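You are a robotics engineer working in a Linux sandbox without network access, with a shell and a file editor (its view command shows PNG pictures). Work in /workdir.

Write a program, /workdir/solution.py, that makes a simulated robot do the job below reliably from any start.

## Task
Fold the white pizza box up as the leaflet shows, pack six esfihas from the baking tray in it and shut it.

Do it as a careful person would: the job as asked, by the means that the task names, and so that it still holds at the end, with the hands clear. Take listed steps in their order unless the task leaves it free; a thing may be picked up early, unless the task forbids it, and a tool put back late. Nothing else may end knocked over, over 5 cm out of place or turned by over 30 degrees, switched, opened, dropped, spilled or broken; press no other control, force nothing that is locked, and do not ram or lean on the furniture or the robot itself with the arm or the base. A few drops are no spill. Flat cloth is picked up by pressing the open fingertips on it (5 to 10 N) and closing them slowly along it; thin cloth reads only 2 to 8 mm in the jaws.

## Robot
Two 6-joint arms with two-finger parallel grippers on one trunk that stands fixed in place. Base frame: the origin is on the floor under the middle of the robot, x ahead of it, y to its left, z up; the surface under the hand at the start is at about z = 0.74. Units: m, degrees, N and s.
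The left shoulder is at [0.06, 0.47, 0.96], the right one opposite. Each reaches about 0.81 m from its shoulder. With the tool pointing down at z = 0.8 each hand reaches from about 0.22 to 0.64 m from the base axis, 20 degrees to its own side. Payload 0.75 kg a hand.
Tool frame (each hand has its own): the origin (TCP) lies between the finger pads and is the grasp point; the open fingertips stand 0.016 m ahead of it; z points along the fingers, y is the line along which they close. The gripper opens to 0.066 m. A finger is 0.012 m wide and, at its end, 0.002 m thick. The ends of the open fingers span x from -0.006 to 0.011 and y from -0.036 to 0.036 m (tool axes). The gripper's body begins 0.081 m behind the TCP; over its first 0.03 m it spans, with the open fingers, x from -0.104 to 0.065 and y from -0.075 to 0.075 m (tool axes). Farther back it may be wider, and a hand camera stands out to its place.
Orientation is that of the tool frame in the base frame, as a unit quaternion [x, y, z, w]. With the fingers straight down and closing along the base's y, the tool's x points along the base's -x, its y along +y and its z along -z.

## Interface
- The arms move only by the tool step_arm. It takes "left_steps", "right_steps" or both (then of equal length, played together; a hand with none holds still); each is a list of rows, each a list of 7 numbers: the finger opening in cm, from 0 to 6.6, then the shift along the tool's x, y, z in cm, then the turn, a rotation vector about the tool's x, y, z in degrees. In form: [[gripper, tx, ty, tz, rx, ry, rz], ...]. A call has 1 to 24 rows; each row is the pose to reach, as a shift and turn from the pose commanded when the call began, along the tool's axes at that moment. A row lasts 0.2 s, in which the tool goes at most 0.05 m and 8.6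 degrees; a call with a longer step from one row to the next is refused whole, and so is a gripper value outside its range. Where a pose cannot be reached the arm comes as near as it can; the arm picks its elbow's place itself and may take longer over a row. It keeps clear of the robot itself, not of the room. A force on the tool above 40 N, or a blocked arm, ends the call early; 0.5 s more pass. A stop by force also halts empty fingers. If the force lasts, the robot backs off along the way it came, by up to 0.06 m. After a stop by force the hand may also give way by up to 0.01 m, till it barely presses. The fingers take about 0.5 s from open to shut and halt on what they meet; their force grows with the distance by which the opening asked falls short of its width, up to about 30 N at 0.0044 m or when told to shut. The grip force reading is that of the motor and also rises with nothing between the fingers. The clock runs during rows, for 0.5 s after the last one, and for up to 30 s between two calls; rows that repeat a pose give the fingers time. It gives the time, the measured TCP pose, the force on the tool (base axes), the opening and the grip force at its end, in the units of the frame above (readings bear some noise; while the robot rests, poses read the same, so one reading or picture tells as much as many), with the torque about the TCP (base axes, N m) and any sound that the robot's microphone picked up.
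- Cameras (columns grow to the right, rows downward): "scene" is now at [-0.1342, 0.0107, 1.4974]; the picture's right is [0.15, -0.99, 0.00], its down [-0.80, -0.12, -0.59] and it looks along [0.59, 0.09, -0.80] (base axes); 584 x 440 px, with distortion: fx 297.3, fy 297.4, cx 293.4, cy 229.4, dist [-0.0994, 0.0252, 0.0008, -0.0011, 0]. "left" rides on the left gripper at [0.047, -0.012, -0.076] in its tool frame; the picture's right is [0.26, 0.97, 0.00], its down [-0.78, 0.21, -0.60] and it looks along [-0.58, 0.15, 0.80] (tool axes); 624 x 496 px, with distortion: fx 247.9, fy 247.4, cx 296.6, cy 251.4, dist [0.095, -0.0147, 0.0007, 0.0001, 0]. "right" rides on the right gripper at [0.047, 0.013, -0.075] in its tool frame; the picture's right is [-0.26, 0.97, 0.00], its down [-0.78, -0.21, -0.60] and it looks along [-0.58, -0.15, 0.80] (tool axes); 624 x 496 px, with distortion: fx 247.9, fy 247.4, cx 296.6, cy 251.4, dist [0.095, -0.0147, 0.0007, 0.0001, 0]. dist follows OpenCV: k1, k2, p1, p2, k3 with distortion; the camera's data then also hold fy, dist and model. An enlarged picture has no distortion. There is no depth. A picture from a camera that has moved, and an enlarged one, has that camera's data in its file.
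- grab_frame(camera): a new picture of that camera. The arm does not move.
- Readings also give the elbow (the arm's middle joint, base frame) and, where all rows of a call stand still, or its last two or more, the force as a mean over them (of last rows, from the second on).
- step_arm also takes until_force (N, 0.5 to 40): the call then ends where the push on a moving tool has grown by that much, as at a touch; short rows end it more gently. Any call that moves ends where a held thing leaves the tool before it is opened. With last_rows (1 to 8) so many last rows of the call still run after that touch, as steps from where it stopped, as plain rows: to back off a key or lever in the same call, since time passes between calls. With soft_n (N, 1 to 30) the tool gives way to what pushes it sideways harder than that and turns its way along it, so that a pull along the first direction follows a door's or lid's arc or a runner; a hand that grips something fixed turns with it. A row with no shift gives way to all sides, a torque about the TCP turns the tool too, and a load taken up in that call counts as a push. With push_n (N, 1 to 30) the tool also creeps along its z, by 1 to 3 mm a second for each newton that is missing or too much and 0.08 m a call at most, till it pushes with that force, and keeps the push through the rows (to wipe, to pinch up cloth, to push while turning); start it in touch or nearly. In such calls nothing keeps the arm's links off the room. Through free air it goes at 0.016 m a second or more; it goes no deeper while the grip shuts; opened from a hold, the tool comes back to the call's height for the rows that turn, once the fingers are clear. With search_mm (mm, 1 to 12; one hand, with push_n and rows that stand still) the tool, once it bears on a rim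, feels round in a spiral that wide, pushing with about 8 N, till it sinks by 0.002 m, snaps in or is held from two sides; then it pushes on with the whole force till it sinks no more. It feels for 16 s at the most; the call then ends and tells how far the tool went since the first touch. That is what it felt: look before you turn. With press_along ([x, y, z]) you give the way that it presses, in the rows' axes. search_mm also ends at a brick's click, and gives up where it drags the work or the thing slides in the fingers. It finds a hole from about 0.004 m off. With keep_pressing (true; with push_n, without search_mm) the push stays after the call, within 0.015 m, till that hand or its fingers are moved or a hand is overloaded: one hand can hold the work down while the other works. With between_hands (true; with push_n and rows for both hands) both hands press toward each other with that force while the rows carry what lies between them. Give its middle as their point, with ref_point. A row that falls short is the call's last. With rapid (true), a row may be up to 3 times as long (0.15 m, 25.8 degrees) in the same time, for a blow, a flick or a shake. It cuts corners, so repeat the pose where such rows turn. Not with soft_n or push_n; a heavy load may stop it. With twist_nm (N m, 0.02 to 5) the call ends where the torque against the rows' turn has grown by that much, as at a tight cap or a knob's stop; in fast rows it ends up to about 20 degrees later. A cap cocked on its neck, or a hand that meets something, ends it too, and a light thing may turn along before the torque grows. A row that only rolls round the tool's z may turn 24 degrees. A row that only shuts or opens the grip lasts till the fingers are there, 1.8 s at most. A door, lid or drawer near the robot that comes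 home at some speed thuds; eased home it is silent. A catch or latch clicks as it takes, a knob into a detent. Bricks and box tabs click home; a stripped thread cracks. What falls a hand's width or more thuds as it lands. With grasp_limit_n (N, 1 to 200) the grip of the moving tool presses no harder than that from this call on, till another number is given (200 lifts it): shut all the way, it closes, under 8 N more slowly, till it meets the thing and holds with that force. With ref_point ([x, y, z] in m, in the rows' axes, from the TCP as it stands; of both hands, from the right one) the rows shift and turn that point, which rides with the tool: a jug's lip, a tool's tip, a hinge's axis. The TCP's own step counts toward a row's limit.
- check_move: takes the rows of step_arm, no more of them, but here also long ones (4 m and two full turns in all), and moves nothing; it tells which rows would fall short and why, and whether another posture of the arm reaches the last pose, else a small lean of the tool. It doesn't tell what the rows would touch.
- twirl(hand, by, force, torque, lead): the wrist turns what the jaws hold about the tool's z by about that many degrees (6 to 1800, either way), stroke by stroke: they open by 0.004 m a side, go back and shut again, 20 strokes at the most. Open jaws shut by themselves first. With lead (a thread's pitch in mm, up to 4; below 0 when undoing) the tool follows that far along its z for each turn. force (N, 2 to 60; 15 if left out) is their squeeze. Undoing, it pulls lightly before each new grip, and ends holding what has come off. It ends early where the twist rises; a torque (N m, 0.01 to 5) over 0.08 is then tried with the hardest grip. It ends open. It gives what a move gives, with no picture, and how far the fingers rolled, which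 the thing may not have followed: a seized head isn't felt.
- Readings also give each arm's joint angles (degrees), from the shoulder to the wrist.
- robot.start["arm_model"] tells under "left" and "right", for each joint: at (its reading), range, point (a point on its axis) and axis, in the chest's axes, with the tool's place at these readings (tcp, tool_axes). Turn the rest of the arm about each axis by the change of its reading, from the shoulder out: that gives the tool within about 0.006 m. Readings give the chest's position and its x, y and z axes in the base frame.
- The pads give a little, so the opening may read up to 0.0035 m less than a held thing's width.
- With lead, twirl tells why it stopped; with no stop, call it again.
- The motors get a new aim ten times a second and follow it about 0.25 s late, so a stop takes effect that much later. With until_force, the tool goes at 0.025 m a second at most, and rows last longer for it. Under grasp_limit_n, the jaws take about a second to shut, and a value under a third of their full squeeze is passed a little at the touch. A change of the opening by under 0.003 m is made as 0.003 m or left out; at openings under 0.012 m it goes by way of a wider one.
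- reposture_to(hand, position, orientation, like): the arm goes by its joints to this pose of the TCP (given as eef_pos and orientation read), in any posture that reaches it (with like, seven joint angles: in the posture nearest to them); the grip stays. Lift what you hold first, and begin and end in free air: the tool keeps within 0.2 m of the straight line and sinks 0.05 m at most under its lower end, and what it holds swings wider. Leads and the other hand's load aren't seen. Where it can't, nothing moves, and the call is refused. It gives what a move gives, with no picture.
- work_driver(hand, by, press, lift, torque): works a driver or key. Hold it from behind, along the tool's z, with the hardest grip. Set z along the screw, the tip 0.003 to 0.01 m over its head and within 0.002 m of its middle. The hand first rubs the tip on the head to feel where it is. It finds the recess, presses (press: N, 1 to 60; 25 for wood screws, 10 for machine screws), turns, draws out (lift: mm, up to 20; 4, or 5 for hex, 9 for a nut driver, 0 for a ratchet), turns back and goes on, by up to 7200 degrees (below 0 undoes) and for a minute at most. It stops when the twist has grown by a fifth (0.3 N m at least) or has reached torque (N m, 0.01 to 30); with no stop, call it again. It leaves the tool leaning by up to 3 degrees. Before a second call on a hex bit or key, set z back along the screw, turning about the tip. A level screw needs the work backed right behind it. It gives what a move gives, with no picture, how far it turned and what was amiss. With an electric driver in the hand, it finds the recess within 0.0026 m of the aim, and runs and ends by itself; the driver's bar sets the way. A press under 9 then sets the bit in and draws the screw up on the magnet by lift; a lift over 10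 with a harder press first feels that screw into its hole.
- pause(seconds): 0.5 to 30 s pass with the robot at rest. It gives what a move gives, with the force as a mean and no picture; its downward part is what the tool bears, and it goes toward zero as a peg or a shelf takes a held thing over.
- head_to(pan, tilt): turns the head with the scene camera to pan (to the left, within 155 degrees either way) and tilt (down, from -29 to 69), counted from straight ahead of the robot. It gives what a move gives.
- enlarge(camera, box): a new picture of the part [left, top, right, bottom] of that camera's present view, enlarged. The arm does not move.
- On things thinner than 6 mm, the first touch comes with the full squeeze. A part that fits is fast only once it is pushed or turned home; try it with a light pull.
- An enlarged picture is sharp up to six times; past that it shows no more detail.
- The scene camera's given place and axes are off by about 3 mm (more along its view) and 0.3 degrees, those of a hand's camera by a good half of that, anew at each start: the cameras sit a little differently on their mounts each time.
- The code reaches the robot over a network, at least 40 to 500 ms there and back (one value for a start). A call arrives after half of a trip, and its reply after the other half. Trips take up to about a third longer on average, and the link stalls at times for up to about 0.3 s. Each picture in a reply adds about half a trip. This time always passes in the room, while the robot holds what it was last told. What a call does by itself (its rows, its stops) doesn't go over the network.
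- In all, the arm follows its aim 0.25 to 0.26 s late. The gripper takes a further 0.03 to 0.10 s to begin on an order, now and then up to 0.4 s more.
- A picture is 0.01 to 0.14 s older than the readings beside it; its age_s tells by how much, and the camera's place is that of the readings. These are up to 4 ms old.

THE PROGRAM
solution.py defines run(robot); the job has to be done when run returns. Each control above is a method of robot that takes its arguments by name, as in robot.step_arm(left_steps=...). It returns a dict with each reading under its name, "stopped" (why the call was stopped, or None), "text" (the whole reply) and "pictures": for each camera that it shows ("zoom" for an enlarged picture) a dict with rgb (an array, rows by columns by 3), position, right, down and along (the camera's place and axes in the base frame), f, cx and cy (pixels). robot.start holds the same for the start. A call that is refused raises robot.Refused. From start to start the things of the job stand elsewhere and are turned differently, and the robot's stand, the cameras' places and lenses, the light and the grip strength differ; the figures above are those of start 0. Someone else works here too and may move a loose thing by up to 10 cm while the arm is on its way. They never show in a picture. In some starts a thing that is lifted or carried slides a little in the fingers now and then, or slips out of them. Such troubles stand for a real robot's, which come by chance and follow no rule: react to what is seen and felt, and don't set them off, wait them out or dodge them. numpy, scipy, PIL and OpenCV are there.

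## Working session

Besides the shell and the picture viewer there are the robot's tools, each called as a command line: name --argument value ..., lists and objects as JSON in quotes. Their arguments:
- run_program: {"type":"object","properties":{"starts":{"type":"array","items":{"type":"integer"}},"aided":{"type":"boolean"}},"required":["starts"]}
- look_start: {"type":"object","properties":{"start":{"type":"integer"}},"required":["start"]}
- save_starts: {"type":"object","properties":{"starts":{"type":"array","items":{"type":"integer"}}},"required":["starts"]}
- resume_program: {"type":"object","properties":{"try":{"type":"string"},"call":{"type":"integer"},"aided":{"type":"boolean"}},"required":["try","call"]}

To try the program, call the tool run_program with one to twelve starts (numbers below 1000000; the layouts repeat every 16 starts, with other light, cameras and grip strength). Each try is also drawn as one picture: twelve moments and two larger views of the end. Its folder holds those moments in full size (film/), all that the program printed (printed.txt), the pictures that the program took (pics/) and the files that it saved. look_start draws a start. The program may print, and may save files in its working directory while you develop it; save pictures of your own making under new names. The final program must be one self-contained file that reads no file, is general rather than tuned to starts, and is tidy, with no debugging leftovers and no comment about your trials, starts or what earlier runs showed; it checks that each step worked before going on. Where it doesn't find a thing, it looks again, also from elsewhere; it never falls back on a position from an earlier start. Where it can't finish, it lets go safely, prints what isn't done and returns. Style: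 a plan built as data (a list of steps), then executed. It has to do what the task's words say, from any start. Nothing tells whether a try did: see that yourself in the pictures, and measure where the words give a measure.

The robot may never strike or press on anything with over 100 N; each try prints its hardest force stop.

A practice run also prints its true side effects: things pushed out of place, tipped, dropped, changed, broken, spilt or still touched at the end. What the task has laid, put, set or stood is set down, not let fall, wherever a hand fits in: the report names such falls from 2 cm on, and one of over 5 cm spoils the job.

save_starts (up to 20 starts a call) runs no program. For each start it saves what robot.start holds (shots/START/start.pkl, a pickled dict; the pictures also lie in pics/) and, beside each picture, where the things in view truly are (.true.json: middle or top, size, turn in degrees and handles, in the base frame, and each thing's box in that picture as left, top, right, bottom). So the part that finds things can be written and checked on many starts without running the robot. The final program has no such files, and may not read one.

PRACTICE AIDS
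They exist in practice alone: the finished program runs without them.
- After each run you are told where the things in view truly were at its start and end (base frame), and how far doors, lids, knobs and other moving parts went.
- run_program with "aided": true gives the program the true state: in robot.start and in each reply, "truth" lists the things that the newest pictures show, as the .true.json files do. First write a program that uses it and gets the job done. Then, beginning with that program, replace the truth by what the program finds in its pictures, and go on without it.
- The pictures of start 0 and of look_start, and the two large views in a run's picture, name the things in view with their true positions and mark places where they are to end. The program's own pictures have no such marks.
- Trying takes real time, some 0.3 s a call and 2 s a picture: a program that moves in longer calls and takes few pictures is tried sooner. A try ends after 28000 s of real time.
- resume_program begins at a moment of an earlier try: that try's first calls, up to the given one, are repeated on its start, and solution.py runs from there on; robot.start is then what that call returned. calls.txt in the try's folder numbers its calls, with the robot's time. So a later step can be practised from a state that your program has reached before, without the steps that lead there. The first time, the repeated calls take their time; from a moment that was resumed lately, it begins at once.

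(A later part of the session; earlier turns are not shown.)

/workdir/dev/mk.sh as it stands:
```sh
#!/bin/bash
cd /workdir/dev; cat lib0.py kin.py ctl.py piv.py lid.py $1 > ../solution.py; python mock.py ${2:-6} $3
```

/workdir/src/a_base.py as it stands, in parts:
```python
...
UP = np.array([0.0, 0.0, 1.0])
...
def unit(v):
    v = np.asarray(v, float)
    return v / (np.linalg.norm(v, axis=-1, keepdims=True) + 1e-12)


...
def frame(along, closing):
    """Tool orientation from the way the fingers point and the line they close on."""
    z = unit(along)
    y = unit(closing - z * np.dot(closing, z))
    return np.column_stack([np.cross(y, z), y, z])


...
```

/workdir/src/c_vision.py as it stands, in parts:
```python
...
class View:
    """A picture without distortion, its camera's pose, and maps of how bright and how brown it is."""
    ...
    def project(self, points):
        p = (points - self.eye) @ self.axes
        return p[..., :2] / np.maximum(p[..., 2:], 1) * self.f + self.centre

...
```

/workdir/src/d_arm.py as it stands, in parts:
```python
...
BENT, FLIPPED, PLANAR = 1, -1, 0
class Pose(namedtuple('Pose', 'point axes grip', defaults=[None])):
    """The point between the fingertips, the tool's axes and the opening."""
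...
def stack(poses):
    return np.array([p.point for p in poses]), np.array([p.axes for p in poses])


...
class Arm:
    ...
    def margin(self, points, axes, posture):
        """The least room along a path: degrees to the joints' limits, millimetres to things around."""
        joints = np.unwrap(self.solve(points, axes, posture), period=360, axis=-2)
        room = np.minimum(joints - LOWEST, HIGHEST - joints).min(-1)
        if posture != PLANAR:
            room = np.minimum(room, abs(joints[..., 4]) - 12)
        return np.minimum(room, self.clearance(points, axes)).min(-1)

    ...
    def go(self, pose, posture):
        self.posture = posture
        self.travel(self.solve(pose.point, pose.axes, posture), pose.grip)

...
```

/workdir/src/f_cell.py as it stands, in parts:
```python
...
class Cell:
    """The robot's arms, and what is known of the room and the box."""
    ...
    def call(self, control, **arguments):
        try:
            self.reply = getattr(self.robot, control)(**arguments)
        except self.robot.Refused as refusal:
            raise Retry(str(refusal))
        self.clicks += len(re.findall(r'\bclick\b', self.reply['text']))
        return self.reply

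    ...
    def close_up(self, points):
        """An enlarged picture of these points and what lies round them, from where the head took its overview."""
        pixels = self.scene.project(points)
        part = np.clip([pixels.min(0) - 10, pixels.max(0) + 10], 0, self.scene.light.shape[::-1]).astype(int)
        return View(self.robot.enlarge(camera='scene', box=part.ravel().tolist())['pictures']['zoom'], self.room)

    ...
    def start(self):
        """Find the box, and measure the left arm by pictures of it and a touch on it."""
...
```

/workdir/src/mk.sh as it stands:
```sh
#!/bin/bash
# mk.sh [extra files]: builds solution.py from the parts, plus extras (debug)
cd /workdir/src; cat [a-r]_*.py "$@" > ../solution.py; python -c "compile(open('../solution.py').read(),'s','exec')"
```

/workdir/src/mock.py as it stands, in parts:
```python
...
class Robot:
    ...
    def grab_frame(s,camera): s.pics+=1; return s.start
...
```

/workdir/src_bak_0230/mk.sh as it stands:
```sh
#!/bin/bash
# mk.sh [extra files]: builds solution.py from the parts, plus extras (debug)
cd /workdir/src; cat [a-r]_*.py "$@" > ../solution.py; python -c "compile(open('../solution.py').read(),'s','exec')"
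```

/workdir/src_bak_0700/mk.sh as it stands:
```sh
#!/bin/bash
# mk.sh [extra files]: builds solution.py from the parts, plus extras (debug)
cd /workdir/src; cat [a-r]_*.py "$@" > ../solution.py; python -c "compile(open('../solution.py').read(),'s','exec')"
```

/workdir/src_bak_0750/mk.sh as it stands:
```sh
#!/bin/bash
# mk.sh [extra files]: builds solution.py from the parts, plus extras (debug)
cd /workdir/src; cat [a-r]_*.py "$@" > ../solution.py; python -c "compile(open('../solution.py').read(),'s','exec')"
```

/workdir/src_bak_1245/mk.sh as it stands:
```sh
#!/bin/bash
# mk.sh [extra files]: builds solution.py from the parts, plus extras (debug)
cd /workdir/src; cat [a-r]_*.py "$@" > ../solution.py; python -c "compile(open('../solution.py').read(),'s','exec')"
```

```bash
cd /workdir/src
cat > x_side.py <<'E'


def run(robot):
    cell = Cell(robot)
    arm = cell.right
    eye = 1000 * np.array(robot.start['pictures']['scene']['position'])
    cell.call('head_to', pan=-15, tilt=45)
    point = np.array([400.0, -150, 1050])
    sight = unit(point - eye)
    for k, (sign, grip) in enumerate(((1, 30), (-1, 30), (0, 0))):
        along = unit(np.cross(UP, sight))
        closing = np.cross(along, sight) * sign if sign else sight
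        pose = Pose(point, frame(along, closing), grip)
        posture = max((BENT, FLIPPED), key=lambda p: arm.margin(*stack([pose]), p))
        arm.go(pose, posture)
        cell.scene = View(robot.grab_frame(camera='scene')['pictures']['scene'], cell.room)
        p = arm.pose()
        view = cell.close_up(np.array([p.point + p.axes @ (x, y, z) for x in (-50, 50) for y in (-50, 50) for z in (-95, 0)]))
        img = cv2.resize((255 * np.clip(view.rgb, 0, 1) ** 0.5).astype(np.uint8), None, fx=2, fy=2)
        for a in range(-60, 61, 10):
            for z in range(-100, 1, 10):
                q = view.project(p.point + p.axes @ ((3, a, z) if sign else (a, 0, z)))
                cv2.circle(img, (int(2 * q[0]), int(2 * q[1])), 2, (255, 0, 0) if a and z else (0, 255, 0), -1)
        cv2.imwrite('side%d.png' % k, img[..., ::-1])
E
./mk.sh x_side.py
```

```text
(no output)
```

run_program --starts '[0]' --aided true

```text
start 0: the program ran to its end; ended at 21 s after 15 calls; force stops 0; side effects: none; picture: runs/119_start0/film.png
truly, at the start (base frame, m): white pizza box middle [0.394, 0.101, 0.741], turned 17.0 degrees; esfiha middle [0.389, -0.18, 0.753], turned -81.0 degrees; white pizza box inside top [0.394, 0.102, 0.743], turned 17.0 degrees; esfiha middle [0.47, -0.167, 0.753], turned 19.0 degrees; esfiha middle [0.401, -0.261, 0.753], turned -31.0 degrees; esfiha middle [0.563, -0.236, 0.753], turned 169.0 degrees; esfiha middle [0.551, -0.155, 0.753], turned 119.0 degrees; esfiha middle [0.482, -0.248, 0.753], turned 69.0 degrees; white pizza box left side middle [0.276, 0.065, 0.741], turned to 0.0 degrees (shut 90.0, open 0.0); white pizza box front wall middle [0.431, -0.022, 0.741], turned to -0.0 degrees (shut 90.0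, open 0.0); white pizza box left front ear middle [0.314, -0.059, 0.741], turned to 0.0 degrees (shut 90.0, open 0.0); baking tray middle [0.476, -0.208, 0.744], turned -81.0 degrees; white pizza box wall top middle [0.438, -0.046, 0.741], turned to 0.0 degrees (shut 90.0, open 0.0); white pizza box inner wall middle [0.445, -0.069, 0.741], turned to 0.0 degrees (shut 90.0, open 0.0); white pizza box back wall middle [0.357, 0.224, 0.741], turned to -0.0 degrees (shut 90.0, open 0.0); white pizza box right side middle [0.512, 0.136, 0.741], turned to 0.0 degrees (shut 90.0, open 0.0)
truly, at the end (base frame, m): white pizza box middle [0.394, 0.101, 0.741], turned 17.0 degrees; esfiha middle [0.389, -0.18, 0.753], turned -81.0 degrees; white pizza box inside top [0.394, 0.102, 0.743], turned 17.0 degrees; esfiha middle [0.47, -0.167, 0.753], turned 19.0 degrees; esfiha middle [0.401, -0.261, 0.753], turned -31.0 degrees; esfiha middle [0.563, -0.236, 0.753], turned 169.0 degrees; esfiha middle [0.551, -0.155, 0.753], turned 119.0 degrees; esfiha middle [0.482, -0.248, 0.753], turned 69.0 degrees; white pizza box left side middle [0.276, 0.065, 0.741], turned to 0.0 degrees (shut 90.0, open 0.0); white pizza box front wall middle [0.431, -0.022, 0.741], turned to -0.0 degrees (shut 90.0, open 0.0); white pizza box left front ear middle [0.314, -0.059, 0.741], turned to 0.0 degrees (shut 90.0, open 0.0); white pizza box wall top middle [0.438, -0.046, 0.741], turned to 0.0 degrees (shut 90.0, open 0.0); white pizza box inner wall middle [0.445, -0.069, 0.741], turned to 0.0 degrees (shut 90.0, open 0.0); baking tray middle [0.476, -0.208, 0.744], turned -81.0 degrees; white pizza box right side middle [0.512, 0.136, 0.741], turned to 0.0 degrees (shut 90.0, open 0.0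); white pizza box back wall middle [0.357, 0.224, 0.741], turned to -0.0 degrees (shut 90.0, open 0.0)
truly, parts that move: white pizza box left side turns from 90 (shut) to 0 (open) degrees: 0 at the start, 0 to 0 on the way, 0 at the end; white pizza box front wall turns from 90 (shut) to 0 (open) degrees: -0 at the start, -0 to -0 on the way, -0 at the end; white pizza box left front ear turns from 90 (shut) to 0 (open) degrees: 0 at the start, 0 to 0 on the way, 0 at the end; white pizza box wall top turns from 90 (shut) to 0 (open) degrees: 0 at the start, 0 to 0 on the way, 0 at the end; white pizza box inner wall turns from 90 (shut) to 0 (open) degrees: 0 at the start, 0 to 0 on the way, 0 at the end; white pizza box back wall turns from 90 (shut) to 0 (open) degrees: -0 at the start, -0 to -0 on the way, -0 at the end; white pizza box right side turns from 90 (shut) to 0 (open) degrees: 0 at the start, 0 to 0 on the way, 0 at the end; white pizza box left back ear turns from 90 (shut) to 0 (open) degrees: 0 at the start, 0 to 0 on the way, 0 at the end
```

```bash
cd /workdir; ls; ls runs/119_start0
```

```text
dev
over
pics
runs
shots
solution.py
src
src_bak_0230
src_bak_0700
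src_bak_0750
src_bak_1245
start0
state
state2
calls.txt
film
film.png
pics
printed.txt
side0.png
side1.png
side2.png
solution.py
```

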